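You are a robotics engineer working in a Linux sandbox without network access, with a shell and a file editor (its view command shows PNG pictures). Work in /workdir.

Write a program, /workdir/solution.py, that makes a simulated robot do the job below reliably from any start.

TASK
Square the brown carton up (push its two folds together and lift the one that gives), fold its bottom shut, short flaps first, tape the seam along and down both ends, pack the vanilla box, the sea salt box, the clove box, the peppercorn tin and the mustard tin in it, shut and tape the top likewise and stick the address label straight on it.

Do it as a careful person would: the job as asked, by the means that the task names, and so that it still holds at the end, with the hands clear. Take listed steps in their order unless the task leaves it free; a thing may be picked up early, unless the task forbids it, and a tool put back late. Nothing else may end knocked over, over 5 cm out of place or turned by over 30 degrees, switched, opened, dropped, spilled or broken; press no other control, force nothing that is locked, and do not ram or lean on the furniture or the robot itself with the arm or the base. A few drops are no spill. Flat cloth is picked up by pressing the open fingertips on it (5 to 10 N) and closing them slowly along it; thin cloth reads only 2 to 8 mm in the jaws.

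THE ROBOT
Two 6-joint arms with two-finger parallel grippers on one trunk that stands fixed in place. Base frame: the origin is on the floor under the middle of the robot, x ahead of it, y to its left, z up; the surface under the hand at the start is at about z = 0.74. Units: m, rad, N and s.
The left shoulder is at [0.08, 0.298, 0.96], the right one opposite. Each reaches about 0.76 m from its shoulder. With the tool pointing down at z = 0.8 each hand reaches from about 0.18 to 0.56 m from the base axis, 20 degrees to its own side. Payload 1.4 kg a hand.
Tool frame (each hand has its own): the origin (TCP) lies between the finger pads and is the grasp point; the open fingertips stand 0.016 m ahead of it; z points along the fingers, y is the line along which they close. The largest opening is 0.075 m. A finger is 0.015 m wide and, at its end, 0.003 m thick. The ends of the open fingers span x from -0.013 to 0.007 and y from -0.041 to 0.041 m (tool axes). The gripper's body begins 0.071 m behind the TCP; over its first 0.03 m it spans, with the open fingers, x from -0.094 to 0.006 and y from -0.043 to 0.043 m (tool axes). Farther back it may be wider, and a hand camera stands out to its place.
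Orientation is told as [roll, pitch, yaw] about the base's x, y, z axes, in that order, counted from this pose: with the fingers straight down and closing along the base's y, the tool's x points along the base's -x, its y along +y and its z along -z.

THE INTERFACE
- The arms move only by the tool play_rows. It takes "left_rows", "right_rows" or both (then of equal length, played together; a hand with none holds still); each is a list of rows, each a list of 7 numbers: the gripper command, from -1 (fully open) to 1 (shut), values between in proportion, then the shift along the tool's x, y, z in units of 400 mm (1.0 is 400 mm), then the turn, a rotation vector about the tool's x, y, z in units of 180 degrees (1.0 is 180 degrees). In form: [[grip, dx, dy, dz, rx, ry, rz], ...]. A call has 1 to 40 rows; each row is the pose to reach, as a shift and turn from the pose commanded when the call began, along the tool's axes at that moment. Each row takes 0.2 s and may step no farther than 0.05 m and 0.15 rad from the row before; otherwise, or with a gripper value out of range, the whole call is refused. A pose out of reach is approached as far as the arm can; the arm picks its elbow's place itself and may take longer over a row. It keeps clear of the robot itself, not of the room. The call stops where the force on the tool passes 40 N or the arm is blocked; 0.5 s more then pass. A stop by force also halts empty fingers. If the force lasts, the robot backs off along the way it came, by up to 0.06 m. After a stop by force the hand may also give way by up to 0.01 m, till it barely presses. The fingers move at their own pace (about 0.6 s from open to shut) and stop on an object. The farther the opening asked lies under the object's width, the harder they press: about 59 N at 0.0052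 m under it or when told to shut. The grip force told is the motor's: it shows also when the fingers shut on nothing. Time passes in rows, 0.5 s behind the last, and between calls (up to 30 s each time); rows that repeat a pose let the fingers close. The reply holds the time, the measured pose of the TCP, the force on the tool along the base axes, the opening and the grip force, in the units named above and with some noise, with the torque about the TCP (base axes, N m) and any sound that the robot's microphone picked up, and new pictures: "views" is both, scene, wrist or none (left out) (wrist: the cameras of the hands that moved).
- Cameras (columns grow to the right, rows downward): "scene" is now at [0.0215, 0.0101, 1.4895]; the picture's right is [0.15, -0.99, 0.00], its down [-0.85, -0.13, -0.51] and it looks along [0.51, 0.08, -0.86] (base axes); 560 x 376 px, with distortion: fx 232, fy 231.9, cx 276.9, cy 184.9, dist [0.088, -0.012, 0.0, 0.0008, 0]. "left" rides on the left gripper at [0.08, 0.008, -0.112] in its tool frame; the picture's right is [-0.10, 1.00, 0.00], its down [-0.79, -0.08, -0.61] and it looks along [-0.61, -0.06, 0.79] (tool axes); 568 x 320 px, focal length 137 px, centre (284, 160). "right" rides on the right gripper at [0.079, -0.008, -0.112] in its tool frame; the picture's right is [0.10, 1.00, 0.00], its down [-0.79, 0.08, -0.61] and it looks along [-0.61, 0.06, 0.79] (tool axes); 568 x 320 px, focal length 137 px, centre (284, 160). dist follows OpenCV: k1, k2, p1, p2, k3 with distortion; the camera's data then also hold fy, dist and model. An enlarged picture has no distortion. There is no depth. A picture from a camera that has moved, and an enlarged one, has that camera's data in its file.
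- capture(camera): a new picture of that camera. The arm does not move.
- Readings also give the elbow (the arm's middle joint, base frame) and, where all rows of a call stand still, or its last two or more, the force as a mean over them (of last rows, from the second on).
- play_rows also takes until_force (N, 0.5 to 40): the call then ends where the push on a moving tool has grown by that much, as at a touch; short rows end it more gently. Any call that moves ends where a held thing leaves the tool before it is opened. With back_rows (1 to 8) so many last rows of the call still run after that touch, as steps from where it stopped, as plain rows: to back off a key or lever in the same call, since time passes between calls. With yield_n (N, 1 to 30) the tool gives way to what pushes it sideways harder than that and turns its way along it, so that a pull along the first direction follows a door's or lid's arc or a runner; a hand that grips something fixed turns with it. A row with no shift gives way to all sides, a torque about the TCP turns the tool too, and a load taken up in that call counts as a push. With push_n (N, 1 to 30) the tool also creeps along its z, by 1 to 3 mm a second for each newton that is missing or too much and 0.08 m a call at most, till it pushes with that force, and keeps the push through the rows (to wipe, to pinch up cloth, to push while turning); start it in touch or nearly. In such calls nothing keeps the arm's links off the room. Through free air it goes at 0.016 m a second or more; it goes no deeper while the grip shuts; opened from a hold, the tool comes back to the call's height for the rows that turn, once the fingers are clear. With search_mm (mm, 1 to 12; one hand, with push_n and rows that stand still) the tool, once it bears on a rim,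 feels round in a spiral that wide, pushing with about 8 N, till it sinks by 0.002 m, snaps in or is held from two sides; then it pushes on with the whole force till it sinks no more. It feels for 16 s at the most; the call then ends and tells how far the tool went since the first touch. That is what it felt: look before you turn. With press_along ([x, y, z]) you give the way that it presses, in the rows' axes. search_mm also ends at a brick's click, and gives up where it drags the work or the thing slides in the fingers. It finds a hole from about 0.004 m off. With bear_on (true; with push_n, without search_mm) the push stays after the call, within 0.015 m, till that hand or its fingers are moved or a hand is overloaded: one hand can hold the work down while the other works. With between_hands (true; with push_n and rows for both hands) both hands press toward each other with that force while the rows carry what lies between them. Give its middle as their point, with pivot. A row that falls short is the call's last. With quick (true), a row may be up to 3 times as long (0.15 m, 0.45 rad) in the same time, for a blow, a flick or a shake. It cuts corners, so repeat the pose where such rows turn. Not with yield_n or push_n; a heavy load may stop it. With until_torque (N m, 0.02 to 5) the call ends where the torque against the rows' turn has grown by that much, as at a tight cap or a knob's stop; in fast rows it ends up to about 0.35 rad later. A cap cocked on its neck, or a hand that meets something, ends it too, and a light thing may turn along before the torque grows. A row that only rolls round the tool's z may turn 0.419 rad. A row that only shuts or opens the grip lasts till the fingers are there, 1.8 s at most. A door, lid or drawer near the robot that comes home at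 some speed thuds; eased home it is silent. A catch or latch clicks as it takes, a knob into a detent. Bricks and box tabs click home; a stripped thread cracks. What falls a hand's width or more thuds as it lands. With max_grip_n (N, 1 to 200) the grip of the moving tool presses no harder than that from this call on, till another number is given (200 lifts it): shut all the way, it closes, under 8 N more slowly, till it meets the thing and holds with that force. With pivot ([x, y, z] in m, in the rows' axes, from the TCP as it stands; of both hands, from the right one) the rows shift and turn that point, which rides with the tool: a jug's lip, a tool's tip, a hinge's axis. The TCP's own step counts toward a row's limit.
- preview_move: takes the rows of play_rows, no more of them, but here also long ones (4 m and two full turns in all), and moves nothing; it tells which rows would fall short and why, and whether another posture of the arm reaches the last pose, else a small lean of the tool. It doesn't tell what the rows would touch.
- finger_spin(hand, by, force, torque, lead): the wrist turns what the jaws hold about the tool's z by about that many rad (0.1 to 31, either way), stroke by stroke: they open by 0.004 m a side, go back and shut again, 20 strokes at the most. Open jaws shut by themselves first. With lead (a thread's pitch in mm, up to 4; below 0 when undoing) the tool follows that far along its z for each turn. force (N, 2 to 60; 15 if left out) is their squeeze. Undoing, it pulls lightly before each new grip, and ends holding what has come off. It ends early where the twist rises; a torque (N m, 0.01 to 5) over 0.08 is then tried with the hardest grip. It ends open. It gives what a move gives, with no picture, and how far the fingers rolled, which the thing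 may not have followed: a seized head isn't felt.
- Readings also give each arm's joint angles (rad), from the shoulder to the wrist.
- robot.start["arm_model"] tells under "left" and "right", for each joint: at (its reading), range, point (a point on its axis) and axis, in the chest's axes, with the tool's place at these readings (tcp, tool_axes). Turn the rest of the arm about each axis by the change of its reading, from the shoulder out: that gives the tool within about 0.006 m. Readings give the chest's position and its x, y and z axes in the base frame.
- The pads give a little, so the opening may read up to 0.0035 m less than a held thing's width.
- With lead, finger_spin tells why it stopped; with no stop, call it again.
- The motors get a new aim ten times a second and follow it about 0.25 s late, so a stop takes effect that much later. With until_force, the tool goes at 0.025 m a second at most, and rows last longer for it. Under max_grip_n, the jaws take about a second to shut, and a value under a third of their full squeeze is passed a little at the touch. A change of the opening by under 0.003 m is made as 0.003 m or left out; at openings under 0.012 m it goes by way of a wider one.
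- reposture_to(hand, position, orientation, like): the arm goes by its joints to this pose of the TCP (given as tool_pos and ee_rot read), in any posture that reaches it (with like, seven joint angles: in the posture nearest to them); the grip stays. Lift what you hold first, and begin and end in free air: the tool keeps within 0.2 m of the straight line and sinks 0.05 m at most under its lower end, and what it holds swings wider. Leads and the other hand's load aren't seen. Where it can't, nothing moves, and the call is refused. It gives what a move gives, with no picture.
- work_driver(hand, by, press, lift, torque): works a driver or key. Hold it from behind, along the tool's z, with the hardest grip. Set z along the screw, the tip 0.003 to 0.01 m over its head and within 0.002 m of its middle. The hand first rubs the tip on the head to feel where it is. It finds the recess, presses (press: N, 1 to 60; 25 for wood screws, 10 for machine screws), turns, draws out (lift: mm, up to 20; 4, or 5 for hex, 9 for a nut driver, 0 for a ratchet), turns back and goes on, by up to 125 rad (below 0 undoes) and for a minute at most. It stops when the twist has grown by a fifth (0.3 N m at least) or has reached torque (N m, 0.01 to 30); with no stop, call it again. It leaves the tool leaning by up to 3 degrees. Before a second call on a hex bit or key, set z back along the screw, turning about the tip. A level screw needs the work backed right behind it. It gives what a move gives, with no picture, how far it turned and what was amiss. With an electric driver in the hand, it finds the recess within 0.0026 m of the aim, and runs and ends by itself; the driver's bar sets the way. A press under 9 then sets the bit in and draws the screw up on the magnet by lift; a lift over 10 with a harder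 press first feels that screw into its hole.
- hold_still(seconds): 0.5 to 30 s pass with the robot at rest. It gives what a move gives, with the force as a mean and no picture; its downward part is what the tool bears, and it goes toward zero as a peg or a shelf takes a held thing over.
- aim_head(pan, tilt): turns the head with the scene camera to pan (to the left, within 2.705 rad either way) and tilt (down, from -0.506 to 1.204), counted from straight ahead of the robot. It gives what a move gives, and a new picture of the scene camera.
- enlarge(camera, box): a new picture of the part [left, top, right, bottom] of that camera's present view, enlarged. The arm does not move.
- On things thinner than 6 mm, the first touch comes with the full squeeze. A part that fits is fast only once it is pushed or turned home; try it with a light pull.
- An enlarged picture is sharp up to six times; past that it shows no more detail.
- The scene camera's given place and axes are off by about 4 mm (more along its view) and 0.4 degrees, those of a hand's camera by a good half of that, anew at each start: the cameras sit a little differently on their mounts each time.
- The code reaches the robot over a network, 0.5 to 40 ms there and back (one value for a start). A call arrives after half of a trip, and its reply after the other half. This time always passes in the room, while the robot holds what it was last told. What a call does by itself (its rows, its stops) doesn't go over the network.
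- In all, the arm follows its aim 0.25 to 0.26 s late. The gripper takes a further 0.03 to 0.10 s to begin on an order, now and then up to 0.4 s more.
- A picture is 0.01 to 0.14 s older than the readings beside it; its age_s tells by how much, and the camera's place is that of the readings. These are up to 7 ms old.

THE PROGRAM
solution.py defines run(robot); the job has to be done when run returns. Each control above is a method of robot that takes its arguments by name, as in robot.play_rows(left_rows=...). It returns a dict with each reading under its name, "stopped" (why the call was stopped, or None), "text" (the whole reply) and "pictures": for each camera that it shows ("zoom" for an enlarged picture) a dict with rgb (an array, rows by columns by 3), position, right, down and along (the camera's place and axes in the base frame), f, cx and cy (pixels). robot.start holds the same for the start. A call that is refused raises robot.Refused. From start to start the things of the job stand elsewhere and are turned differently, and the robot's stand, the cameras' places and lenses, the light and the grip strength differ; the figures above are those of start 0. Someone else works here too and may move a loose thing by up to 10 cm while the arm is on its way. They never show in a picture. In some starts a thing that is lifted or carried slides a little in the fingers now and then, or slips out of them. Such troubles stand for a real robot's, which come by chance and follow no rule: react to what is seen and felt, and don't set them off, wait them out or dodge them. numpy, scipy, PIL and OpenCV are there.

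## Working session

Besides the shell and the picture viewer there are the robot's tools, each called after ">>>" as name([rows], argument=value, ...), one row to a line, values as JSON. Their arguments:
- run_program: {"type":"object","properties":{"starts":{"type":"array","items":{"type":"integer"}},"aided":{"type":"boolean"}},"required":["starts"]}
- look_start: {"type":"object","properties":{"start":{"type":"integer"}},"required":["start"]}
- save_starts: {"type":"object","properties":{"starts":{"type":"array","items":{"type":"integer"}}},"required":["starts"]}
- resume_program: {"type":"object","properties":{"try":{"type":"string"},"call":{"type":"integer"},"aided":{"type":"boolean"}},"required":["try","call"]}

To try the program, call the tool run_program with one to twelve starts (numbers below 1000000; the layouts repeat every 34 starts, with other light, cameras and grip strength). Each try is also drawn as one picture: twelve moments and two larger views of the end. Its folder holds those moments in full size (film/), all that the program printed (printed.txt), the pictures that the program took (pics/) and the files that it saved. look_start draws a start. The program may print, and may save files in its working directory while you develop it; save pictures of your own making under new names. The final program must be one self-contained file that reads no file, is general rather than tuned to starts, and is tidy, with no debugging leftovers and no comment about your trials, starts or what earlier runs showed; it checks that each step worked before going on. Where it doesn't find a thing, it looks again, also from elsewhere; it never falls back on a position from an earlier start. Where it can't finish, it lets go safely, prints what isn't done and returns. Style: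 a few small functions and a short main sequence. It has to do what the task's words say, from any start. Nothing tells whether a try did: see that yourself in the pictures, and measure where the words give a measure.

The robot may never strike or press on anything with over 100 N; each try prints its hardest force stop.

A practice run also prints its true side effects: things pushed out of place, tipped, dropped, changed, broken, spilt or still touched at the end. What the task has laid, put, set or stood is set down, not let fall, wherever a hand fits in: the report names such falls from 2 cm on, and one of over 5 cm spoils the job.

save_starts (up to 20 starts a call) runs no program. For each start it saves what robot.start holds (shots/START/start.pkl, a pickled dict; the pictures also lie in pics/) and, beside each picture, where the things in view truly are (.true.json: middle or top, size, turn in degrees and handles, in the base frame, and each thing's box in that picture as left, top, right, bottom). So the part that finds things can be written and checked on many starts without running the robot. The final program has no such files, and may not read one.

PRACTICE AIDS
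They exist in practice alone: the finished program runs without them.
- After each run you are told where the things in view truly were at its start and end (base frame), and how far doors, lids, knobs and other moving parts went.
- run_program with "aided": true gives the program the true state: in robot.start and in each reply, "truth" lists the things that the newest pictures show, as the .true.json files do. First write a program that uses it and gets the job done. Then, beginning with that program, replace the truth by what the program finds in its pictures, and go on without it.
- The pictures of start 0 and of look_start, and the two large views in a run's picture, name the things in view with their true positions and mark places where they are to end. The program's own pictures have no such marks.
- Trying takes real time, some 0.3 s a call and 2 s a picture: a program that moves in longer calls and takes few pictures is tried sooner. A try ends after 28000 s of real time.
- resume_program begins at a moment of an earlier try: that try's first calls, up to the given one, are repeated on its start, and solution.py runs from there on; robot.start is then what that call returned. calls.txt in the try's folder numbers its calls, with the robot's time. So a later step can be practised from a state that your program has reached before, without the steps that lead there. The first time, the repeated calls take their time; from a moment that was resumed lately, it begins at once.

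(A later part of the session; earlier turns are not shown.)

```bash
cd /workdir && cat src/a_motion.py src/b_space.py
```

```text
import copy
import itertools

import cv2
import numpy as np
from scipy import ndimage
from scipy.spatial.transform import Rotation

X, Y, Z = np.eye(3)
DEG = np.pi / 180
DOWN = np.diag([-1.0, 1.0, -1.0])
OPEN, SHUT = 0.075, 0.0
TABLE = 0.74


class Failed(Exception):
    """A step that could not be done."""


class Lost(Failed):
    """A thing that is nowhere to be seen."""


class Stopped(Failed):
    """A move that the robot broke off."""


# ---------------------------------------------------------------- geometry

def vec(*values):
    return np.array(values, float)


def unit(v):
    return v / np.linalg.norm(v, axis=-1, keepdims=True)


def turn(axis, angle):
    """Rotation matrices about a unit axis, by angles in radians."""
    k = np.cross(np.eye(3), axis)
    angle = np.asarray(angle, float)[..., None, None]
    return np.eye(3) + np.sin(angle) * k + (1 - np.cos(angle)) * (k @ k)


def rx(degrees):
    return turn(X, np.multiply(degrees, DEG))


def ry(degrees):
    return turn(Y, np.multiply(degrees, DEG))


def rz(degrees):
    return turn(Z, np.multiply(degrees, DEG))


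def rotvec(R):
    return Rotation.from_matrix(R).as_rotvec()


def apply(R, v):
    return (R @ np.asarray(v, float)[..., None])[..., 0]


def grid(*axes):
    """All combinations of some values, one to a row."""
    return np.stack(np.meshgrid(*axes, indexing='ij'), -1).reshape(-1, len(axes)).astype(float)


def attitude(yaw, lean, roll=0):
    """Tool axes with the fingers leaning from straight down toward yaw, and rolled about themselves."""
    return rz(yaw) @ ry(np.negative(lean)) @ DOWN @ rz(roll)


def wrap(degrees, period=360):
    return (degrees + period / 2) % period - period / 2


# ---------------------------------------------------------------- arms

LINKS = np.array([[0.02, 0, 0], [0, 0, 0.264], [-0.06, 0, 0.245], [0, 0, 0.074], [0, 0, 0], [0.044, 0, 0.1663]])
AXES = (Z, Y, Y, Y, X, Z)
LOW = vec(-2.0, -1.53, 0.4, -1.535, -1.535, -2.059)
HIGH = vec(2.0, 2.05, 3.05, 1.535, 1.535, 2.059)
STIFFNESS = vec(80, 80, 80, 10, 10, 10)
STICTION = vec(0.008, 0.012, 0.006, 0.006, 0.005, 0.005)


def forward(base, q):
    """Tool place and axes, and the joints' places and axes, for joint angles q (..., 6)."""
    p, R, places, axes = np.broadcast_to(base, q.shape[:-1] + (3,)), np.eye(3), [], []
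    for i, (axis, link) in enumerate(zip(AXES, LINKS)):
        R = R @ turn(axis, q[..., i])
        places.append(p)
        axes.append(R @ axis)
        p = p + R @ link
    return p, R, np.stack(places, -2), np.stack(axes, -2)


def inverse(base, p, R, offset=0.0):
    """Joint angles for tool poses, and how far (rad) they stay inside their limits."""
    wrist = p - R @ LINKS[5] - base
    q1 = np.arctan2(wrist[..., 1], wrist[..., 0])
    M = turn(Z, -q1) @ R
    pitch = np.arctan2(M[..., 0, 2], M[..., 2, 2])
    r = np.hypot(wrist[..., 0], wrist[..., 1]) - LINKS[0, 0] - LINKS[3, 2] * np.sin(pitch)
    z = wrist[..., 2] - LINKS[3, 2] * np.cos(pitch)
    upper, fore = np.linalg.norm(LINKS[1:3], axis=1)
    cosine = (r * r + z * z - upper ** 2 - fore ** 2) / (2 * upper * fore)
    elbow = np.arccos(np.clip(cosine, -1, 1))
    q2 = np.arctan2(r, z) - np.arctan2(fore * np.sin(elbow), upper + fore * np.cos(elbow))
    q3 = elbow - np.arctan2(LINKS[2, 0], LINKS[2, 2])
    q4 = wrap(pitch - q2 - q3, 2 * np.pi)
    q5 = np.arcsin(np.clip(-M[..., 1, 2], -1, 1))
    q = np.stack([q1, q2, q3, q4, q5, np.arctan2(M[..., 1, 0], M[..., 1, 1])], -1)
    return q, np.minimum(np.minimum(q - offset - LOW, HIGH - q + offset).min(-1), 3 * (1 - cosine) - 0.04)


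class Hand:
    """One arm: where it is, where it is meant to be, and the command that makes up for its softness."""

    def __init__(self, side, reading):
        self.side, self.sign = side, 1 if side == 'left' else -1
        self.base = self.seat = vec(0.06, 0.3 * self.sign, 0.96)
        self.offset = np.zeros(6)
        self.tip, self.push, self.opening = np.zeros(3), np.zeros(3), OPEN
        self.mass, self.centre, self.load = 0.0, np.zeros(3), np.zeros((0, 4))
        self.bias, self.heading = np.zeros(6), np.zeros(6)
        self.read(reading)
        self.goal = self.command = self.q

    def read(self, reading):
        R = Rotation.from_euler('xyz', reading[self.side + '_ee_rot']).as_matrix() @ DOWN
        self.q = inverse(self.seat, np.array(reading[self.side + '_tool_pos']), R)[0] + self.offset
        self.width = reading[self.side + '_width']

    def correct(self, shift, offset):
        """Take into account how far the arm's base and joints truly lie from their readings."""
        self.q, self.goal, self.command = (q + offset - self.offset for q in (self.q, self.goal, self.command))
        self.base, self.offset = self.seat + shift, offset

    def told(self, q):
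        """The tool's pose as the robot reads it."""
        return forward(self.seat, q - self.offset)[:2]

    def pose(self, q=None):
        """Place of the working point (tip), and the tool's axes."""
        p, R = forward(self.base, self.q if q is None else q)[:2]
        return p + R @ self.tip, R

    def solve(self, p, R):
        return inverse(self.base, p - R @ self.tip, R, self.offset)

    def give(self, q, point, force):
        """How far a force at a point of the tool bends the joints."""
        p, R, places, axes = forward(self.base, q)
        return apply(np.cross(axes, (p + R @ point)[..., None, :] - places), force) / STIFFNESS

    def aim(self, q, push, heading):
        """The command under which the arm rests at q and pushes with that force."""
        lead = self.give(q, self.centre, 9.81 * self.mass * Z) + self.give(q, self.tip, push)
        return np.clip(q + lead + self.bias + 0.7 * STICTION * heading, LOW + self.offset + 0.005, HIGH + self.offset - 0.005)

    def lag(self):
        """How far the tip is from where it is meant to be."""
        return np.linalg.norm(self.pose(self.goal)[0] - self.pose()[0])


def way(p=None, R=None, **more):
    """A waypoint: tip place p and axes R, or joint angles q; opening, push (N) and rows are optional."""
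    return dict(p=p, R=R, **more)


class Body:
    """Moves the two hands through waypoints."""

    def __init__(self, robot):
        self.robot, self.heard = robot, ''
        self.left, self.right = self.hands = Hand('left', robot.start), Hand('right', robot.start)

    def note(self, reply):
        for hand in self.hands:
            hand.read(reply)
        self.heard += reply['text'] + '\n'
        return reply

    def sounds(self):
        return ' '.join(line for line in self.heard.splitlines() if line.startswith('heard'))

    def wait(self, seconds):
        for passed in range(0, seconds, 30):
            self.note(self.robot.hold_still(seconds=min(30, seconds - passed)))

    def steps(self, hand, start, point, count):
        """Joint angles, pushes and openings on the way from one state to a waypoint."""
        q0, push0, opening = start
        t = np.arange(1, count + 1)[:, None] / count
        if 'q' in point:
            q = q0 + t * (point['q'] - q0)
        else:
            (p0, R0), (p1, R1) = hand.pose(q0), self.end(hand, q0, point)
            q, margin = hand.solve(p0 + t * (p1 - p0), Rotation.from_rotvec(t * rotvec(R1 @ R0.T)).as_matrix() @ R0)
            if margin.min() < -0.02:
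                raise Failed('the %s hand cannot reach %s' % (hand.side, p1.round(3)))
        pushes = push0 + t * (np.asarray(point.get('push', push0)) - push0)
        return [(a, b, point.get('opening', opening)) for a, b in zip(q, pushes)]

    @staticmethod
    def end(hand, q0, point):
        p, R = hand.pose(point.get('q', q0))
        return (p if point['p'] is None else np.asarray(point['p'], float)), (R if point['R'] is None else point['R'])

    def rows_needed(self, hand, start, point, speed):
        (p0, R0), (p1, R1) = hand.pose(start[0]), self.end(hand, start[0], point)
        swing = np.abs(point['q'] - start[0]).max() if 'q' in point else 0
        angle = max(swing, np.linalg.norm(rotvec(R1 @ R0.T)))
        change = np.linalg.norm(point.get('push', start[1]) - start[1])
        rows = max(np.linalg.norm(p1 - p0) / (0.2 * speed), angle / min(0.12, 0.05 + speed), change / 3)
        return max(int(np.ceil(rows - 1e-6)), point.get('rows', 1))

    def move(self, routes, speed=0.2):
        """Take each hand through its waypoints, in step with the other."""
        routes = {h: r if isinstance(r, list) else [r] for h, r in routes.items()}
        states = {h: [(h.goal, h.push, h.opening)] for h in routes}
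        for i in range(max(map(len, routes.values()))):
            points = {h: r[i] if i < len(r) else way() for h, r in routes.items()}
            count = max(self.rows_needed(h, states[h][-1], points[h], speed) for h in routes)
            for h in routes:
                states[h] += self.steps(h, states[h][-1], points[h], count)
        frames = [{h: (h.command, h.heading, *states[h][0]) for h in routes}]
        for i in range(1, len(next(iter(states.values())))):
            frame = {}
            for h in routes:
                q, push, opening = states[h][i]
                heading = np.clip(frames[-1][h][1] + (q - states[h][i - 1][0]) / 0.006, -1, 1)
                frame[h] = (h.aim(q, push, heading), heading, q, push, opening)
            frames += self.fill(frames[-1], frame)
        self.play(frames[1:])

    @staticmethod
    def fill(before, after):
        """The frames that lead to the next one within the step limits of a row."""
        count = 1
        for h in after:
            (p0, R0), (p1, R1) = h.told(before[h][0]), h.told(after[h][0])
            count = max(count, int(max(np.linalg.norm(p1 - p0) / 0.046, np.linalg.norm(rotvec(R1 @ R0.T)) / 0.135)) + 1)
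        return [{h: (before[h][0] + (after[h][0] - before[h][0]) * k / count, *after[h][1:]) for h in after}
                for k in range(1, count + 1)]

    def play(self, frames):
        while frames:
            rows = {}
            for h in frames[0]:
                (p0, R0), (p, R) = h.told(h.command), h.told(np.array([f[h][0] for f in frames[:40]]))
                grip = [1 - 2 * f[h][4] / OPEN for f in frames[:40]]
                rows[h] = np.column_stack([grip, (p - p0) @ R0 / 0.4, rotvec(R0.T @ R) / np.pi])
            far = np.any([(np.abs(r[:, 1:4]).max(1) > 0.98) | (np.linalg.norm(r[:, 4:], axis=1) > 0.9) for r in rows.values()], 0)
            count = int(np.argmax(far)) if far.any() else len(far)
            reply = self.note(self.robot.play_rows(**{h.side + '_rows': r[:count].tolist() for h, r in rows.items()}))
            stopped = reply['stopped']
            for h in rows:
                h.command, h.heading, h.goal, h.push, h.opening = frames[count - 1][h]
                if reply['stopped'] or h.side + ' hand out of reach' in reply['text']:
                    h.command, h.goal, h.push, stopped = h.q, h.q, np.zeros(3), stopped or 'out of reach'
            if stopped:
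                raise Stopped(stopped)
            frames = frames[count:]

    def settle(self, *hands):
        """In free air: learn how far the joints rest off their aim, and go to the aim once more."""
        routes = {}
        for h in hands:
            h.bias = h.bias + h.command - h.aim(h.q, h.push, h.heading)
            routes[h], h.goal = way(q=h.goal, rows=2), h.q
        self.move(routes)

    def track(self, routes, most=6.0, free=np.eye(3), give_up=1.0):
        """Like move, but after each waypoint push harder, by `most` N at the most, toward where a hand lags."""
        extra = {h: np.zeros(3) for h in routes}
        for points in zip(*routes.values()):
            self.move({h: dict(point, push=point['push'] + extra[h]) for h, point in zip(routes, points)}, 0.08)
            for h in routes:
                if h.lag() > give_up:
                    raise Failed('the %s hand is held up' % h.side)
                extra[h] = extra[h] + 160 * free @ (h.pose(h.goal)[0] - h.pose()[0])
                extra[h] *= min(1, most / (np.linalg.norm(extra[h]) + 1e-9))


# ---------------------------------------------------------------- shapes and clearance

LENGTH, WIDTH, HEIGHT, FLAP, BOARD = 0.21, 0.15, 0.101, 0.075, 0.0035


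def block(centre, R, size):
    """A box as one row of numbers: centre, half sizes and axes."""
    return np.concatenate([centre, np.divide(size, 2), np.ravel(R)])


TRUNK = [block(vec(0, 0, 0.7), np.eye(3), (0.355, 0.915, 0.405)), block(vec(-0.005, 0, 1.25), np.eye(3), (0.1, 0.1, 0.7)),
         *(block(vec(0.07, y, 0.94), np.eye(3), (0.13, 0.14, 0.13)) for y in (-0.3, 0.3))]


def hand_spheres(opening, sign):
    """Spheres (x, y, z, radius) that outline a hand, in its tool frame."""
    spheres = []
    for z in np.arange(0.014, -0.07, -0.012):
        back = np.interp(z, [-0.071, -0.05, -0.02, 0.016], [-0.094, -0.065, -0.035, -0.013])
        thick = np.interp(z, [-0.06, -0.004, 0.016], [0.024, 0.006, 0.003])
        for x in np.linspace(back + 0.002, 0.005, int((0.007 - back) / 0.022) + 2):
            for y in {0.002, max(0.002, thick - 0.002)} if x > 0 or x < back + 0.003 else {thick / 2}:
                spheres += [(x, side * (opening / 2 + y), z, 0.002) for side in (1, -1)]
    spheres += [(x, y, -0.082, 0.012) for x in np.linspace(-0.083, -0.005, 5) for y in np.linspace(-0.032, 0.032, 4)]
    spheres += [(-0.044, 0, z, 0.031) for z in (-0.105, -0.125, -0.145)] + [(-0.044, 0, -0.17, 0.038)]
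    spheres += [(x, 0.006 * sign, -0.115, 0.009) for x in np.arange(-0.005, 0.07, 0.015)]
    return np.array(spheres + [(0.08, 0.008 * sign, -0.112, 0.018)])


def arm_spheres(hand, q, opening):
    """Centres (..., n, 3) and radii of the spheres that outline the hand, wrist and forearm."""
    p, R, joints, _ = forward(hand.base, q)
    own = np.vstack([hand_spheres(opening, hand.sign), hand.load])
    elbow, wrist, knuckle = joints[..., 2:3, :], joints[..., 3:4, :], joints[..., 4:5, :]
    along = np.linspace(0, 1, 7)[:, None]
    links = [elbow + along * (wrist - elbow), (wrist + knuckle) / 2]
    centres = np.concatenate([p[..., None, :] + own[:, :3] @ np.swapaxes(R, -1, -2)] + links, -2)
    return centres, np.concatenate([own[:, 3], np.full(8, 0.042)])


def distance(points, box):
    """Signed distance of points from a box."""
    d = np.abs((points - box[:3]) @ box[6:].reshape(3, 3)) - box[3:6]
    return np.linalg.norm(np.maximum(d, 0), axis=-1) + np.minimum(d.max(-1), 0)


def gaps(hand, q, opening, boxes, spare=0.0):
    """The gap between the arm and each box; what lies within spare of the tip is left out."""
    centres, radii = arm_spheres(hand, q, opening)
    if spare:
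        tip = hand.pose(q)[0][..., None, :]
        reach = np.linalg.norm(centres - tip, axis=-1).reshape(-1, len(radii))[0]
        centres, radii = centres[..., reach > spare, :], radii[reach > spare]
    return np.stack([(distance(centres, box) - radii).min(-1) for box in boxes], -1)


def clearance(hand, q, opening, boxes, spare=0.0):
    """The least gap to the boxes; the trunk's boxes have their margin built in, so its gap counts for more."""
    room = gaps(hand, q, opening, [*TRUNK, *boxes], spare)
    return np.minimum(3 * room[..., :len(TRUNK)].min(-1) + 0.006, room[..., len(TRUNK):].min(-1))


def rate(hand, places, axes, opening, boxes, spare=0.0):
    """How good some paths (path, step) of the tip are, by their room and reach. Under zero they are too tight."""
    q, margin = hand.solve(places, axes)
    margin = margin.min(-1)
    score, fit = np.full(len(q), -99.0), margin > 0.01
    if fit.any():
        room = clearance(hand, q[fit], opening, boxes, spare).min(-1)
        score[fit] = 100 * np.minimum(room, 0.02) + 200 * np.minimum(room - 0.004, 0) + 6 * np.minimum(margin[fit], 0.25)
    return score


def suited(hand, points, opening, boxes, swings=(0,), leans=(0,), rolls=(0,)):
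    """Waypoints with the tool swung, leaned and rolled by as little as leaves it room and reach."""
    g = grid(swings, leans, rolls)
    axes = rz(g[:, :1]) @ np.array([point['R'] for point in points]) @ ry(-g[:, 1:2]) @ rz(g[:, 2:])
    score = rate(hand, np.array([point['p'] for point in points]), axes, opening, boxes, 0.03) - ((g / 20) ** 2).sum(1)
    return [dict(point, R=R) for point, R in zip(points, axes[score.argmax()])]


def carton_panels(centre, R, shear=90, low=(0, 0, 0, 0), high=(0, 0, 0, 0)):
    """Walls and flaps of the carton. Its axes run along the length, across and up; the walls
    come in the order -y, +x, +y, -x, and the flaps' angles count inward from straight."""
    side = WIDTH * vec(np.cos(shear * DEG), np.sin(shear * DEG), 0)
    corners = np.array([0 * X, LENGTH * X, LENGTH * X + side, side]) - (LENGTH * X + WIDTH * Y) / 2
    panels = []
    for i in range(4):
        a, b = corners[i], corners[(i + 1) % 4]
        run, span = unit(b - a), np.linalg.norm(b - a)
        inward = np.cross(Z, run)
        middle = (a + b) / 2 - inward * BOARD / 2
        panels.append(block(centre + R @ middle, R @ np.column_stack([run, inward, Z]), (span, BOARD, HEIGHT)))
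        for up, angle in ((-1, low[i]), (1, high[i])):
            out = up * Z * np.cos(angle * DEG) + inward * np.sin(angle * DEG)
            at = middle + up * Z * (HEIGHT / 2 - BOARD * (i % 2)) + out * FLAP / 2
            panels.append(block(centre + R @ at, R @ np.column_stack([run, np.cross(out, run), out]), (span - 0.006, BOARD, FLAP)))
    return panels


def route(hand, target, boxes, opening):
    """Joint angles to pass through on a short, free way to the target."""
    def squeeze(path):
        q = np.vstack([np.linspace(a, b, int(np.abs(b - a).max() / 0.05) + 2) for a, b in zip(path, path[1:])])
        rough = (wanted - gaps(hand, q[2::4], opening, boxes)).max(initial=-1)
        return rough if rough > best[0] else (wanted - gaps(hand, q, opening, boxes)).max()

    def backed(q):
        p, R = hand.pose(q)
        shifts = np.array([up * Z - back * R[:, 2] for up in (0, 0.04, 0.08, 0.14) for back in (0, 0.04, 0.09)])
        vias, margin = hand.solve(p + shifts, R)
        return vias[margin > -0.02]

    start = hand.goal
    least = gaps(hand, np.array([start, target]), opening, boxes).min(0)
    wanted = np.minimum(0.025, least - 0.25 * np.abs(least) - 0.002)
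    chance, best = np.random.default_rng(0), (0.008, None)
    ends = [(a, b) for a in [start, *backed(start)] for b in [target, *backed(target)]]
    for spread in (0, 0.15, 0.3, 0.5):
        vias = np.mean(ends, 1) + spread * (chance.normal(size=(len(ends), 6)) - vec(0, 1, 0, 0, 0, 0))
        paths = [np.array([start, a, np.clip(via, LOW + 0.05, HIGH - 0.05), b, target]) for (a, b), via in zip(ends, vias)]
        for path in sorted(paths, key=lambda path: np.linalg.norm(np.diff(path, axis=0), axis=1).sum()):
            if best[0] > 0:
                best = min(best, (squeeze(path), path), key=lambda tried: tried[0])
    if best[1] is None:
        raise Failed('the %s hand finds no free way' % hand.side)
    return [b for a, b in zip(best[1], best[1][1:]) if np.abs(b - a).max() > 1e-4] or [target]


def arm_boxes(hand):
    """A few boxes round an arm, for the other arm to keep away from."""
    p, R, joints, _ = forward(hand.base, hand.goal)
    boxes = [block(p + R @ vec(-0.044, 0, -0.125), R, (0.13, 0.12, 0.19)), block(p + R @ vec(-0.015, 0, -0.015), R, (0.05, hand.opening + 0.03, 0.06)),
             block(p + R @ vec(0.04, 0, -0.112), R, (0.11, 0.04, 0.04))]
    boxes += [block(s[:3] @ R.T + p, R, 2 * s[3] * np.ones(3)) for s in hand.load]
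    return boxes + [block(joints[2] + t * (joints[3] - joints[2]), np.eye(3), (0.1, 0.1, 0.1)) for t in np.linspace(0, 1, 4)]
```

```bash
cd /workdir && cat src/c_sight.py src/d_things.py
```

```text
# ---------------------------------------------------------------- pictures

GRAIN = 0.004


def prism(box):
    """A box as a solid: the corners of its lower and of its upper face."""
    corners = np.array([[[i, j, k] for i, j in ((-1, -1), (1, -1), (1, 1), (-1, 1))] for k in (-1, 1)])
    return box[:3] + (corners * box[3:6]) @ box[6:].reshape(3, 3).T


def drum(box):
    """The upright cylinder in a box, as a solid."""
    ring = apply(rz(np.arange(0, 360, 15)), X * 1.006)
    return box[:3] + (np.array([ring - Z, ring + Z]) * box[3:6]) @ box[6:].reshape(3, 3).T


def edges(solids):
    parts = [(np.stack([s, np.roll(s, 1, 1)], 2).reshape(-1, 2, 3), np.swapaxes(s, 0, 1)) for s in solids]
    return np.concatenate([part for pair in parts for part in pair])


def fill(shape, outlines):
    """A mask of the convex hulls of some sets of pixels."""
    mask = np.zeros(shape, np.uint8)
    for points in outlines:
        points = np.clip(points[np.isfinite(points).all(1)], -1e4, 1e4)
        if len(points):
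            cv2.fillConvexPoly(mask, cv2.convexHull(np.round(16 * points - 8).astype(np.int32)), 1, shift=4)
    return mask


def ramp(values, low, high):
    return np.clip((values - low) / (high - low), 0, 1)


class View:
    """A picture, its camera, and which of its pixels may be trusted."""

    def __init__(self, picture, balance=1.0):
        self.rgb = (picture['rgb'] / balance / 255).astype(np.float32)
        self.place = np.array(picture['position'], float)
        self.axes = Rotation.from_matrix(np.column_stack([picture[k] for k in ('right', 'down', 'along')])).as_matrix()
        self.focal = vec(picture['f'], picture.get('fy', picture['f']))
        self.middle = vec(picture['cx'], picture['cy'])
        self.lens = np.zeros(5) if picture.get('dist') is None else picture['dist']
        self.free = np.ones(self.rgb.shape[:2], np.float32)

    def moved(self, error):
        """The same picture, with its camera shifted and turned in its own axes."""
        view = copy.copy(self)
        view.place = self.place + self.axes @ error[:3]
        view.axes = self.axes @ Rotation.from_rotvec(error[3:]).as_matrix()
        return view

    def carried(self, before, after):
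        """The same picture, with its camera carried along from one pose (place, axes) to another."""
        view, R = copy.copy(self), after[1] @ before[1].T
        view.place, view.axes = after[0] + R @ (self.place - before[0]), R @ self.axes
        return view

    def project(self, points):
        x, y, z = np.moveaxis((points - self.place) @ self.axes, -1, 0)
        z = np.where(z > 0.01, z, np.nan)
        x, y, (k1, k2, p1, p2, k3) = x / z, y / z, self.lens
        r = x * x + y * y
        gain = 1 + r * (k1 + r * (k2 + r * k3))
        bent = [x * gain + 2 * p1 * x * y + p2 * (r + 2 * x * x), y * gain + p1 * (r + 2 * y * y) + 2 * p2 * x * y]
        return self.middle + self.focal * np.stack(bent, -1)

    def scale(self, points):
        """Pixels to a metre at these points."""
        return self.focal[0] / np.abs((points - self.place) @ self.axes[:, 2])

    @staticmethod
    def sample(image, pixels):
        at = np.nan_to_num(pixels.reshape(-1, 2), nan=-9.0) - 0.5
        return ndimage.map_coordinates(image, at.T[::-1], float, order=1).reshape(pixels.shape[:-1])

    def paint(self, solids, fine=1):
        return fill(np.multiply(self.free.shape, fine), [fine * self.project(s.reshape(-1, 3)) for s in solids])

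    def without(self, solids, margin=2):
        """The same picture, with these solids and some pixels round them not to be trusted."""
        view = copy.copy(self)
        view.free = self.free * (1 - cv2.dilate(self.paint(solids), np.ones((2 * margin + 1,) * 2, np.uint8)))
        return view

    def behind(self, centres, radii):
        """The same picture, with what these spheres hide not to be trusted."""
        view = copy.copy(self)
        view.free = self.free.copy()
        for pixel, radius in zip(self.project(centres), radii * self.scale(centres)):
            if np.abs(pixel).max() < 1e4:
                cv2.circle(view.free, pixel.astype(int).tolist(), int(radius + 1), 0, -1)
        return view

    def colour(self, hue, span, least, most=2.0):
        """How much each pixel has a hue within span degrees, and a saturation from least to most."""
        h, s, v = cv2.split(cv2.cvtColor(cv2.GaussianBlur(self.rgb, (0, 0), 0.6), cv2.COLOR_RGB2HSV))
        s = s * v / (v + 0.02)
        return ramp(np.abs(wrap(h - hue)), 1.3 * span, 0.8 * span) * ramp(s, 0.6 * least, 1.4 * least) * ramp(s, most + 0.1, most)

    def closed(self, image, point, size):
        """An image without the print and gaps that are smaller than size at this point."""
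        width = 2 * int(min(size * self.scale(point), 30) / 2) + 1
        return cv2.morphologyEx(image, cv2.MORPH_CLOSE, cv2.getStructuringElement(cv2.MORPH_ELLIPSE, (width, width)))

    def rim(self, solids):
        """Points on the outline of solids, as edge numbers and places along them, with the outward directions."""
        ends = self.project(edges(solids))
        run = np.nan_to_num(ends[:, 1] - ends[:, 0])
        counts = np.minimum(np.linalg.norm(run, axis=1) / 3 + 0.7, 150).astype(int)
        index = np.repeat(np.arange(len(ends)), counts)
        along = np.concatenate([(np.arange(n) + 0.5) / max(n, 1) for n in counts])[:, None]
        pixels, normals = ends[index, 0] + along * run[index], unit(run[index, ::-1] * vec(1, -1))
        mask = self.paint(solids, 4)
        ahead, behind = (self.sample(mask, 4 * (pixels + step * normals)) > 0.5 for step in (0.5, -0.5))
        normals[ahead] *= -1
        keep = (ahead != behind) & (self.sample(mask, 4 * (pixels + 3 * normals)) < 0.5) & (self.sample(self.free, pixels) > 0.99)
        return index[keep], along[keep], normals[keep]

    def seek(self, image, pixels, normals, reach):
        """Where, within reach along the normals, the image falls most steeply, and by how much."""
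        steps = np.linspace(-1.5, 1.5, 49)
        line = pixels[:, None] + (reach[:, None] * steps)[..., None] * normals[:, None]
        values, free = self.sample(image, line), self.sample(self.free, line)
        fall = ndimage.correlate1d(values, vec(1, 2, 3, 3, 3, 0, -3, -3, -3, -2, -1) / 12, axis=1)
        fall = np.where(ndimage.minimum_filter1d(free, 11, axis=1) > 0.99, fall, 0)
        best = 8 + (fall * (1 - 0.3 * steps ** 2))[:, 8:-8].argmax(1)
        a, b, c = (fall[np.arange(len(best)), best + k] for k in (-1, 0, 1))
        return reach * (steps[best] + np.clip((a - c) / np.minimum(2 * (a - 2 * b + c), -1e-9), -1, 1) / 16), b


def match(model, images, guess, spread, reaches, start=None):
    """Adjust the numbers of a model until its outlines lie on the edges of some images.

    model(numbers) gives a view and a list of solids for each image. The search narrows through
    reaches (m). Returns the numbers and, for each image, the part of the outline that met an edge."""
    def outline(numbers, rims):
        points = []
        for (view, solids), (index, along, _) in zip(model(numbers), rims):
            ends = edges(solids)[index]
            points.append(ends[:, 0] + along * (ends[:, 1] - ends[:, 0]))
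            yield view, points[-1], view.project(points[-1])

    state = np.zeros(len(guess)) if start is None else (start - guess) / spread
    for reach in reaches:
        numbers = guess + spread * state
        rims = [view.rim(solids) for view, solids in model(numbers)]
        found = []
        for (view, points, pixels), image, (_, _, normals) in zip(outline(numbers, rims), images, rims):
            span = np.clip(reach * view.scale(points), 2, 60)
            offset, fall = view.seek(image, pixels, normals, span)
            strength = ramp(fall / max(np.percentile(np.append(fall, 0), 75), 0.05), 0.25, 0.7)
            found.append((pixels, normals, offset, span, strength))
        pixels, normals, offset, span, strength = map(np.concatenate, zip(*found))
        shifted = [np.concatenate([p for _, _, p in outline(numbers + 0.01 * step, rims)]) for step in np.diag(spread)]
        slope = np.nan_to_num(((np.array(shifted) - pixels) * normals).sum(-1).T / 0.01)
        step = np.zeros(len(guess))
        for tolerance in (0.6, 0.4, 0.25, 0.2, 0.2):
            weight = strength / (1 + ((offset - slope @ step) / (tolerance * span)) ** 2) / (0.5 * span) ** 2
            step = np.linalg.solve(slope.T @ (weight[:, None] * slope) + np.eye(len(guess)), slope.T @ (weight * offset) - state)
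        state = state + step
    met = [(s * (np.abs(o) < 0.6 * r)).sum() / max(len(s), 12) for _, _, o, r, s in found]
    return guess + spread * state, np.array(met)


def ground(low, high):
    """A grid of points on the plane of the table; x runs down the rows."""
    xs, ys = (np.arange(a, b, GRAIN) + GRAIN / 2 for a, b in zip(low, high))
    return np.stack(np.meshgrid(xs, ys, [TABLE], indexing='ij'), -1)[:, :, 0]


def search(view, image, shape, yaws, low, high, count=1, border=0.012):
    """The places (x, y, yaw) between two corners where a shape best covers what stands out in an image, with scores."""
    def shadows(place):
        corners = [s.reshape(-1, 3) - view.place for s in shape(place)]
        return [(view.place + c * (TABLE - view.place[2]) / c[:, 2:])[:, 1::-1] - place[1::-1] for c in corners]

    reach = np.abs(np.vstack(shadows(vec(*high, yaws[0])))).max() + 0.05
    points = ground(low - reach, high + reach)
    pixels = view.project(points)
    free = view.sample(view.free, pixels).astype(np.float32)
    plan = view.sample(image, pixels).astype(np.float32) * free
    scores = []
    for yaw in yaws:
        outlines = shadows(vec(*(low + high) / 2, yaw))
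        half = int((np.abs(np.vstack(outlines)).max() + border) / GRAIN) + 1
        inside = fill((2 * half + 1,) * 2, [s / GRAIN + half + 0.5 for s in outlines])
        ring = cv2.dilate(inside, np.ones((3, 3), np.uint8), iterations=round(border / GRAIN)) - inside
        within, around, seen = (cv2.filter2D(a, -1, k / np.float32(k.sum()), borderType=cv2.BORDER_CONSTANT)
                                for a, k in ((plan, inside), (plan, ring), (free, ring)))
        scores.append(within - around / np.maximum(seen, 0.3))
    places, turns = points[..., :2].reshape(-1, 2), np.argmax(scores, 0).ravel()
    score = np.where(((places > low) & (places < high)).all(1), np.max(scores, 0).ravel(), -9)
    for _ in range(count):
        best = score.argmax()
        yield vec(*places[best], yaws[turns[best]]), score[best]
        score[np.linalg.norm(places - places[best], axis=1) < 0.06] = -9


def table_corners(view):
    """The near right and the far left corner of the table: its first long straight edges seen from the middle."""
    points = ground(vec(0.15, -0.85), vec(1.0, 0.85))
    plan = np.stack([view.sample(view.rgb[..., k], view.project(points)) for k in range(3)], -1)
    plan = np.log(ndimage.gaussian_filter(plan, (0.7, 0.7, 0)) + 0.05)
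    xs, ys = points[:, 0, 0], points[0, :, 1]
    across = np.median(np.abs(np.gradient(plan, axis=0)).sum(-1)[:, np.abs(ys) < 0.45], 1)
    along = np.median(np.abs(np.gradient(plan, axis=1)).sum(-1)[xs > 0.35], 0)
    near = xs[(across > 0.07 + 1.5 * np.median(across)) & (xs < 0.42)].max(initial=0.19)
    sides = ys[(along > 0.07 + 1.5 * np.median(along)) & (np.abs(ys) > 0.4)]
    return vec(near, sides[sides < 0].max(initial=-0.8)), vec(0.9, sides[sides > 0].min(initial=0.8))


def colour_cast(view):
    """The colour of the light, from the darker half of the grey table."""
    pixels = view.project(ground(vec(0.35, -0.4), vec(0.9, 0.4))[::5, ::5]).reshape(-1, 2)
    colours = np.stack([view.sample(view.rgb[..., k], pixels) for k in range(3)], -1) + 0.01
    colours = colours[colours.max(1) <= np.median(colours.max(1))]
    return np.median(colours / colours.mean(1, keepdims=True), 0)


# ---------------------------------------------------------------- the things on the table

FACING = range(-60, 61, 6)


class Thing:
    """A rigid thing of boxes and drums that stands on the table at a place (x, y, yaw)."""

    def __init__(self, name, parts, colour, yaws, least, around=(), print_size=0.008):
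        self.name, self.parts, self.colour, self.yaws, self.least = name, parts, colour, yaws, least
        self.around, self.print_size, self.place = list(around), print_size, None

    def frame(self, place=None):
        x, y, yaw = self.place if place is None else place
        return vec(x, y, TABLE), rz(yaw)

    def at(self, *point):
        origin, R = self.frame()
        return origin + R @ vec(*point)

    def solids(self, place=None):
        """The parts by which it is known in a picture."""
        origin, R = self.frame(place)
        return [origin + form(box) @ R.T for form, box in self.parts]

    def outline(self):
        return self.solids() + [prism(box) for box in self.boxes()[len(self.parts):]]

    def boxes(self, place=None):
        """All of it, as an obstacle."""
        origin, R = self.frame(place)
        return [block(origin + R @ box[:3], R @ box[6:].reshape(3, 3), 2 * box[3:6]) for box in [b for _, b in self.parts] + self.around]

    def image(self, view, near):
        return view.closed(self.colour(view).astype(np.float32), vec(*near[:2], TABLE), self.print_size)

    def fit(self, view, image, guess):
        """The place near a guess where its outline lies on the edges of an image, and how much of it does."""
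        place, met = match(lambda place: [(view, self.solids(place))], [image], guess, vec(0.01, 0.01, 10), (0.012, 0.008, 0.005, 0.004, 0.004))
        return place, met[0]

    def find(self, view, low, high):
        """Its likeliest place between two corners of the table, and how sure that is, from 0 to 1."""
        image, best = self.image(view, (low + high) / 2), (None, 0.0)
        for rough, _ in search(view, image, self.solids, self.yaws, low, high, 3):
            guess, score = next(search(view, image, self.solids, self.yaws, rough[:2] - 0.05, rough[:2] + 0.05))
            place, met = self.fit(view, image, guess)
            best = max(best, (place, np.sqrt(max(score, 0) * met)), key=lambda found: found[1])
            if best[1] > 0.7:
                break
        return best


def upright(x, y, size, foot=0.0):
    return block(vec(x, y, foot + size[2] / 2), np.eye(3), size)


def pale(view):
    """Brightness, for pale things, on a scale that copes with shade."""
    return np.log(view.rgb[..., 1:].min(-1) + 0.08) / 1.2 + 2


def white(view):
    """What is whiter than the hand's breadth round it, unlike a patch of glare."""
    width = int(np.clip(0.1 * view.focal[0] / (view.place[2] - 0.8), 20, 200))
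    image = cv2.morphologyEx(view.rgb.min(-1) ** 1.5, cv2.MORPH_TOPHAT, np.ones((width, width), np.uint8))
    return image / max(np.percentile(image * view.free, 99.5), 0.2)


def item(name, form, size, colour, entry, slot):
    """A thing to pack, with where it enters the carton and where it is then slid to."""
    thing = Thing(name, [(form, upright(0, 0, size))], colour, range(0, 180, 10) if form is prism else [0], 0.45)
    thing.size, thing.round, thing.entry, thing.slot = np.array(size), form is drum, entry, slot
    return thing


def items():
    return [item('vanilla box', prism, (0.115, 0.032, 0.026), pale, (0.032, 0.028), (0.044, 0.034)),
            item('sea salt box', prism, (0.066, 0.046, 0.04), lambda view: view.colour(213, 25, 0.35), (-0.018, 0.045), (-0.033, 0.058)),
            item('clove box', prism, (0.06, 0.042, 0.036), lambda view: view.colour(4, 14, 0.35), (0.028, -0.06), (0.036, -0.069)),
            item('peppercorn tin', drum, (0.053, 0.053, 0.04), lambda view: view.colour(115, 45, 0.2), (-0.024, -0.045), (-0.033, -0.073)),
            item('mustard tin', drum, (0.053, 0.053, 0.04), lambda view: view.colour(53, 11, 0.42), (-0.014, -0.011), (-0.014, -0.011))]


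def tape_gun():
    roll, handle = upright(0.035, 0.009, (0.108, 0.108, 0.048), 0.005), upright(-0.0937, -0.0173, (0.12, 0.022, 0.032), 0.013)
    return Thing('tape gun', [(drum, roll), (prism, handle)], lambda view: view.colour(15, 28, 0.25), range(-180, 180, 10), 0.3,
                 [upright(0.11, -0.035, (0.088, 0.056, 0.058))])


def label_on_feeder():
    label, feeder = upright(0, 0, (0.114, 0.076, 0.0004), 0.0748), upright(0.024, 0, (0.125, 0.12, 0.075))
    return Thing('address label', [(prism, label)], white, FACING, 0.5, [feeder])


def leaflet():
    return Thing('leaflet', [(prism, block(ry(30) @ vec(0, 0, 0.1515), ry(30), (0.004, 0.423, 0.303)))], pale, FACING, 0.25, print_size=0.03)


class Carton(Thing):
    """The carton: besides its place, its shear and the angles of the flaps at its two ends.

    Its length runs along the y of its frame. It lies on a long wall, with the low flaps toward the
    robot, or stands with the high flaps up. Walls and flaps are counted far, left, near, right."""

    def __init__(self):
        super().__init__('carton', [], lambda view: view.colour(34, 14, 0.22), range(-66, 114, 6), 0.35, print_size=0.004)
        self.shear, self.low, self.high, self.standing = 178.0, np.zeros(4), np.zeros(4), False

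    def but(self, **changes):
        """The carton as it would be after some changes."""
        other = copy.copy(self)
        vars(other).update(changes)
        return other

    def frame(self, place=None):
        """The middle of the squared carton, and its axes."""
        x, y, yaw = self.place if place is None else place
        above = BOARD + WIDTH / 2 if not self.standing else HEIGHT / 2 + (0.002 if self.low.min() > 60 else FLAP)
        return vec(x, y, TABLE + above), rz(yaw)

    def boxes(self, place=None):
        centre, F = self.frame(place)
        return carton_panels(centre, F @ rz(90) @ rx(0 if self.standing else 90), self.shear, self.low, self.high)

    def solids(self, place=None):
        return [prism(box) for box in self.boxes(place)]

    def outline(self):
        return self.solids()

    def flap(self, wall, angle, off, reach=0.06, along=0.0):
        """A point off the outer face of a high flap that is bent in by an angle, and the way into that face."""
        out, (s, c) = rz(90 * wall) @ X, (np.sin(angle * DEG), np.cos(angle * DEG))
        hinge = out * (LENGTH if wall % 2 else WIDTH) / 2 + Z * (HEIGHT / 2 - BOARD * (wall % 2)) + along * (X if wall % 2 else Y)
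        return self.at(*hinge + reach * (c * Z - s * out) + off * (c * out + s * Z)), self.frame()[1] @ -(c * out + s * Z)


def warmth(view):
    """Red less blue, in which brown card stands out from a grey table in any light."""
    return view.rgb[..., 0] - view.rgb[..., 2]
```

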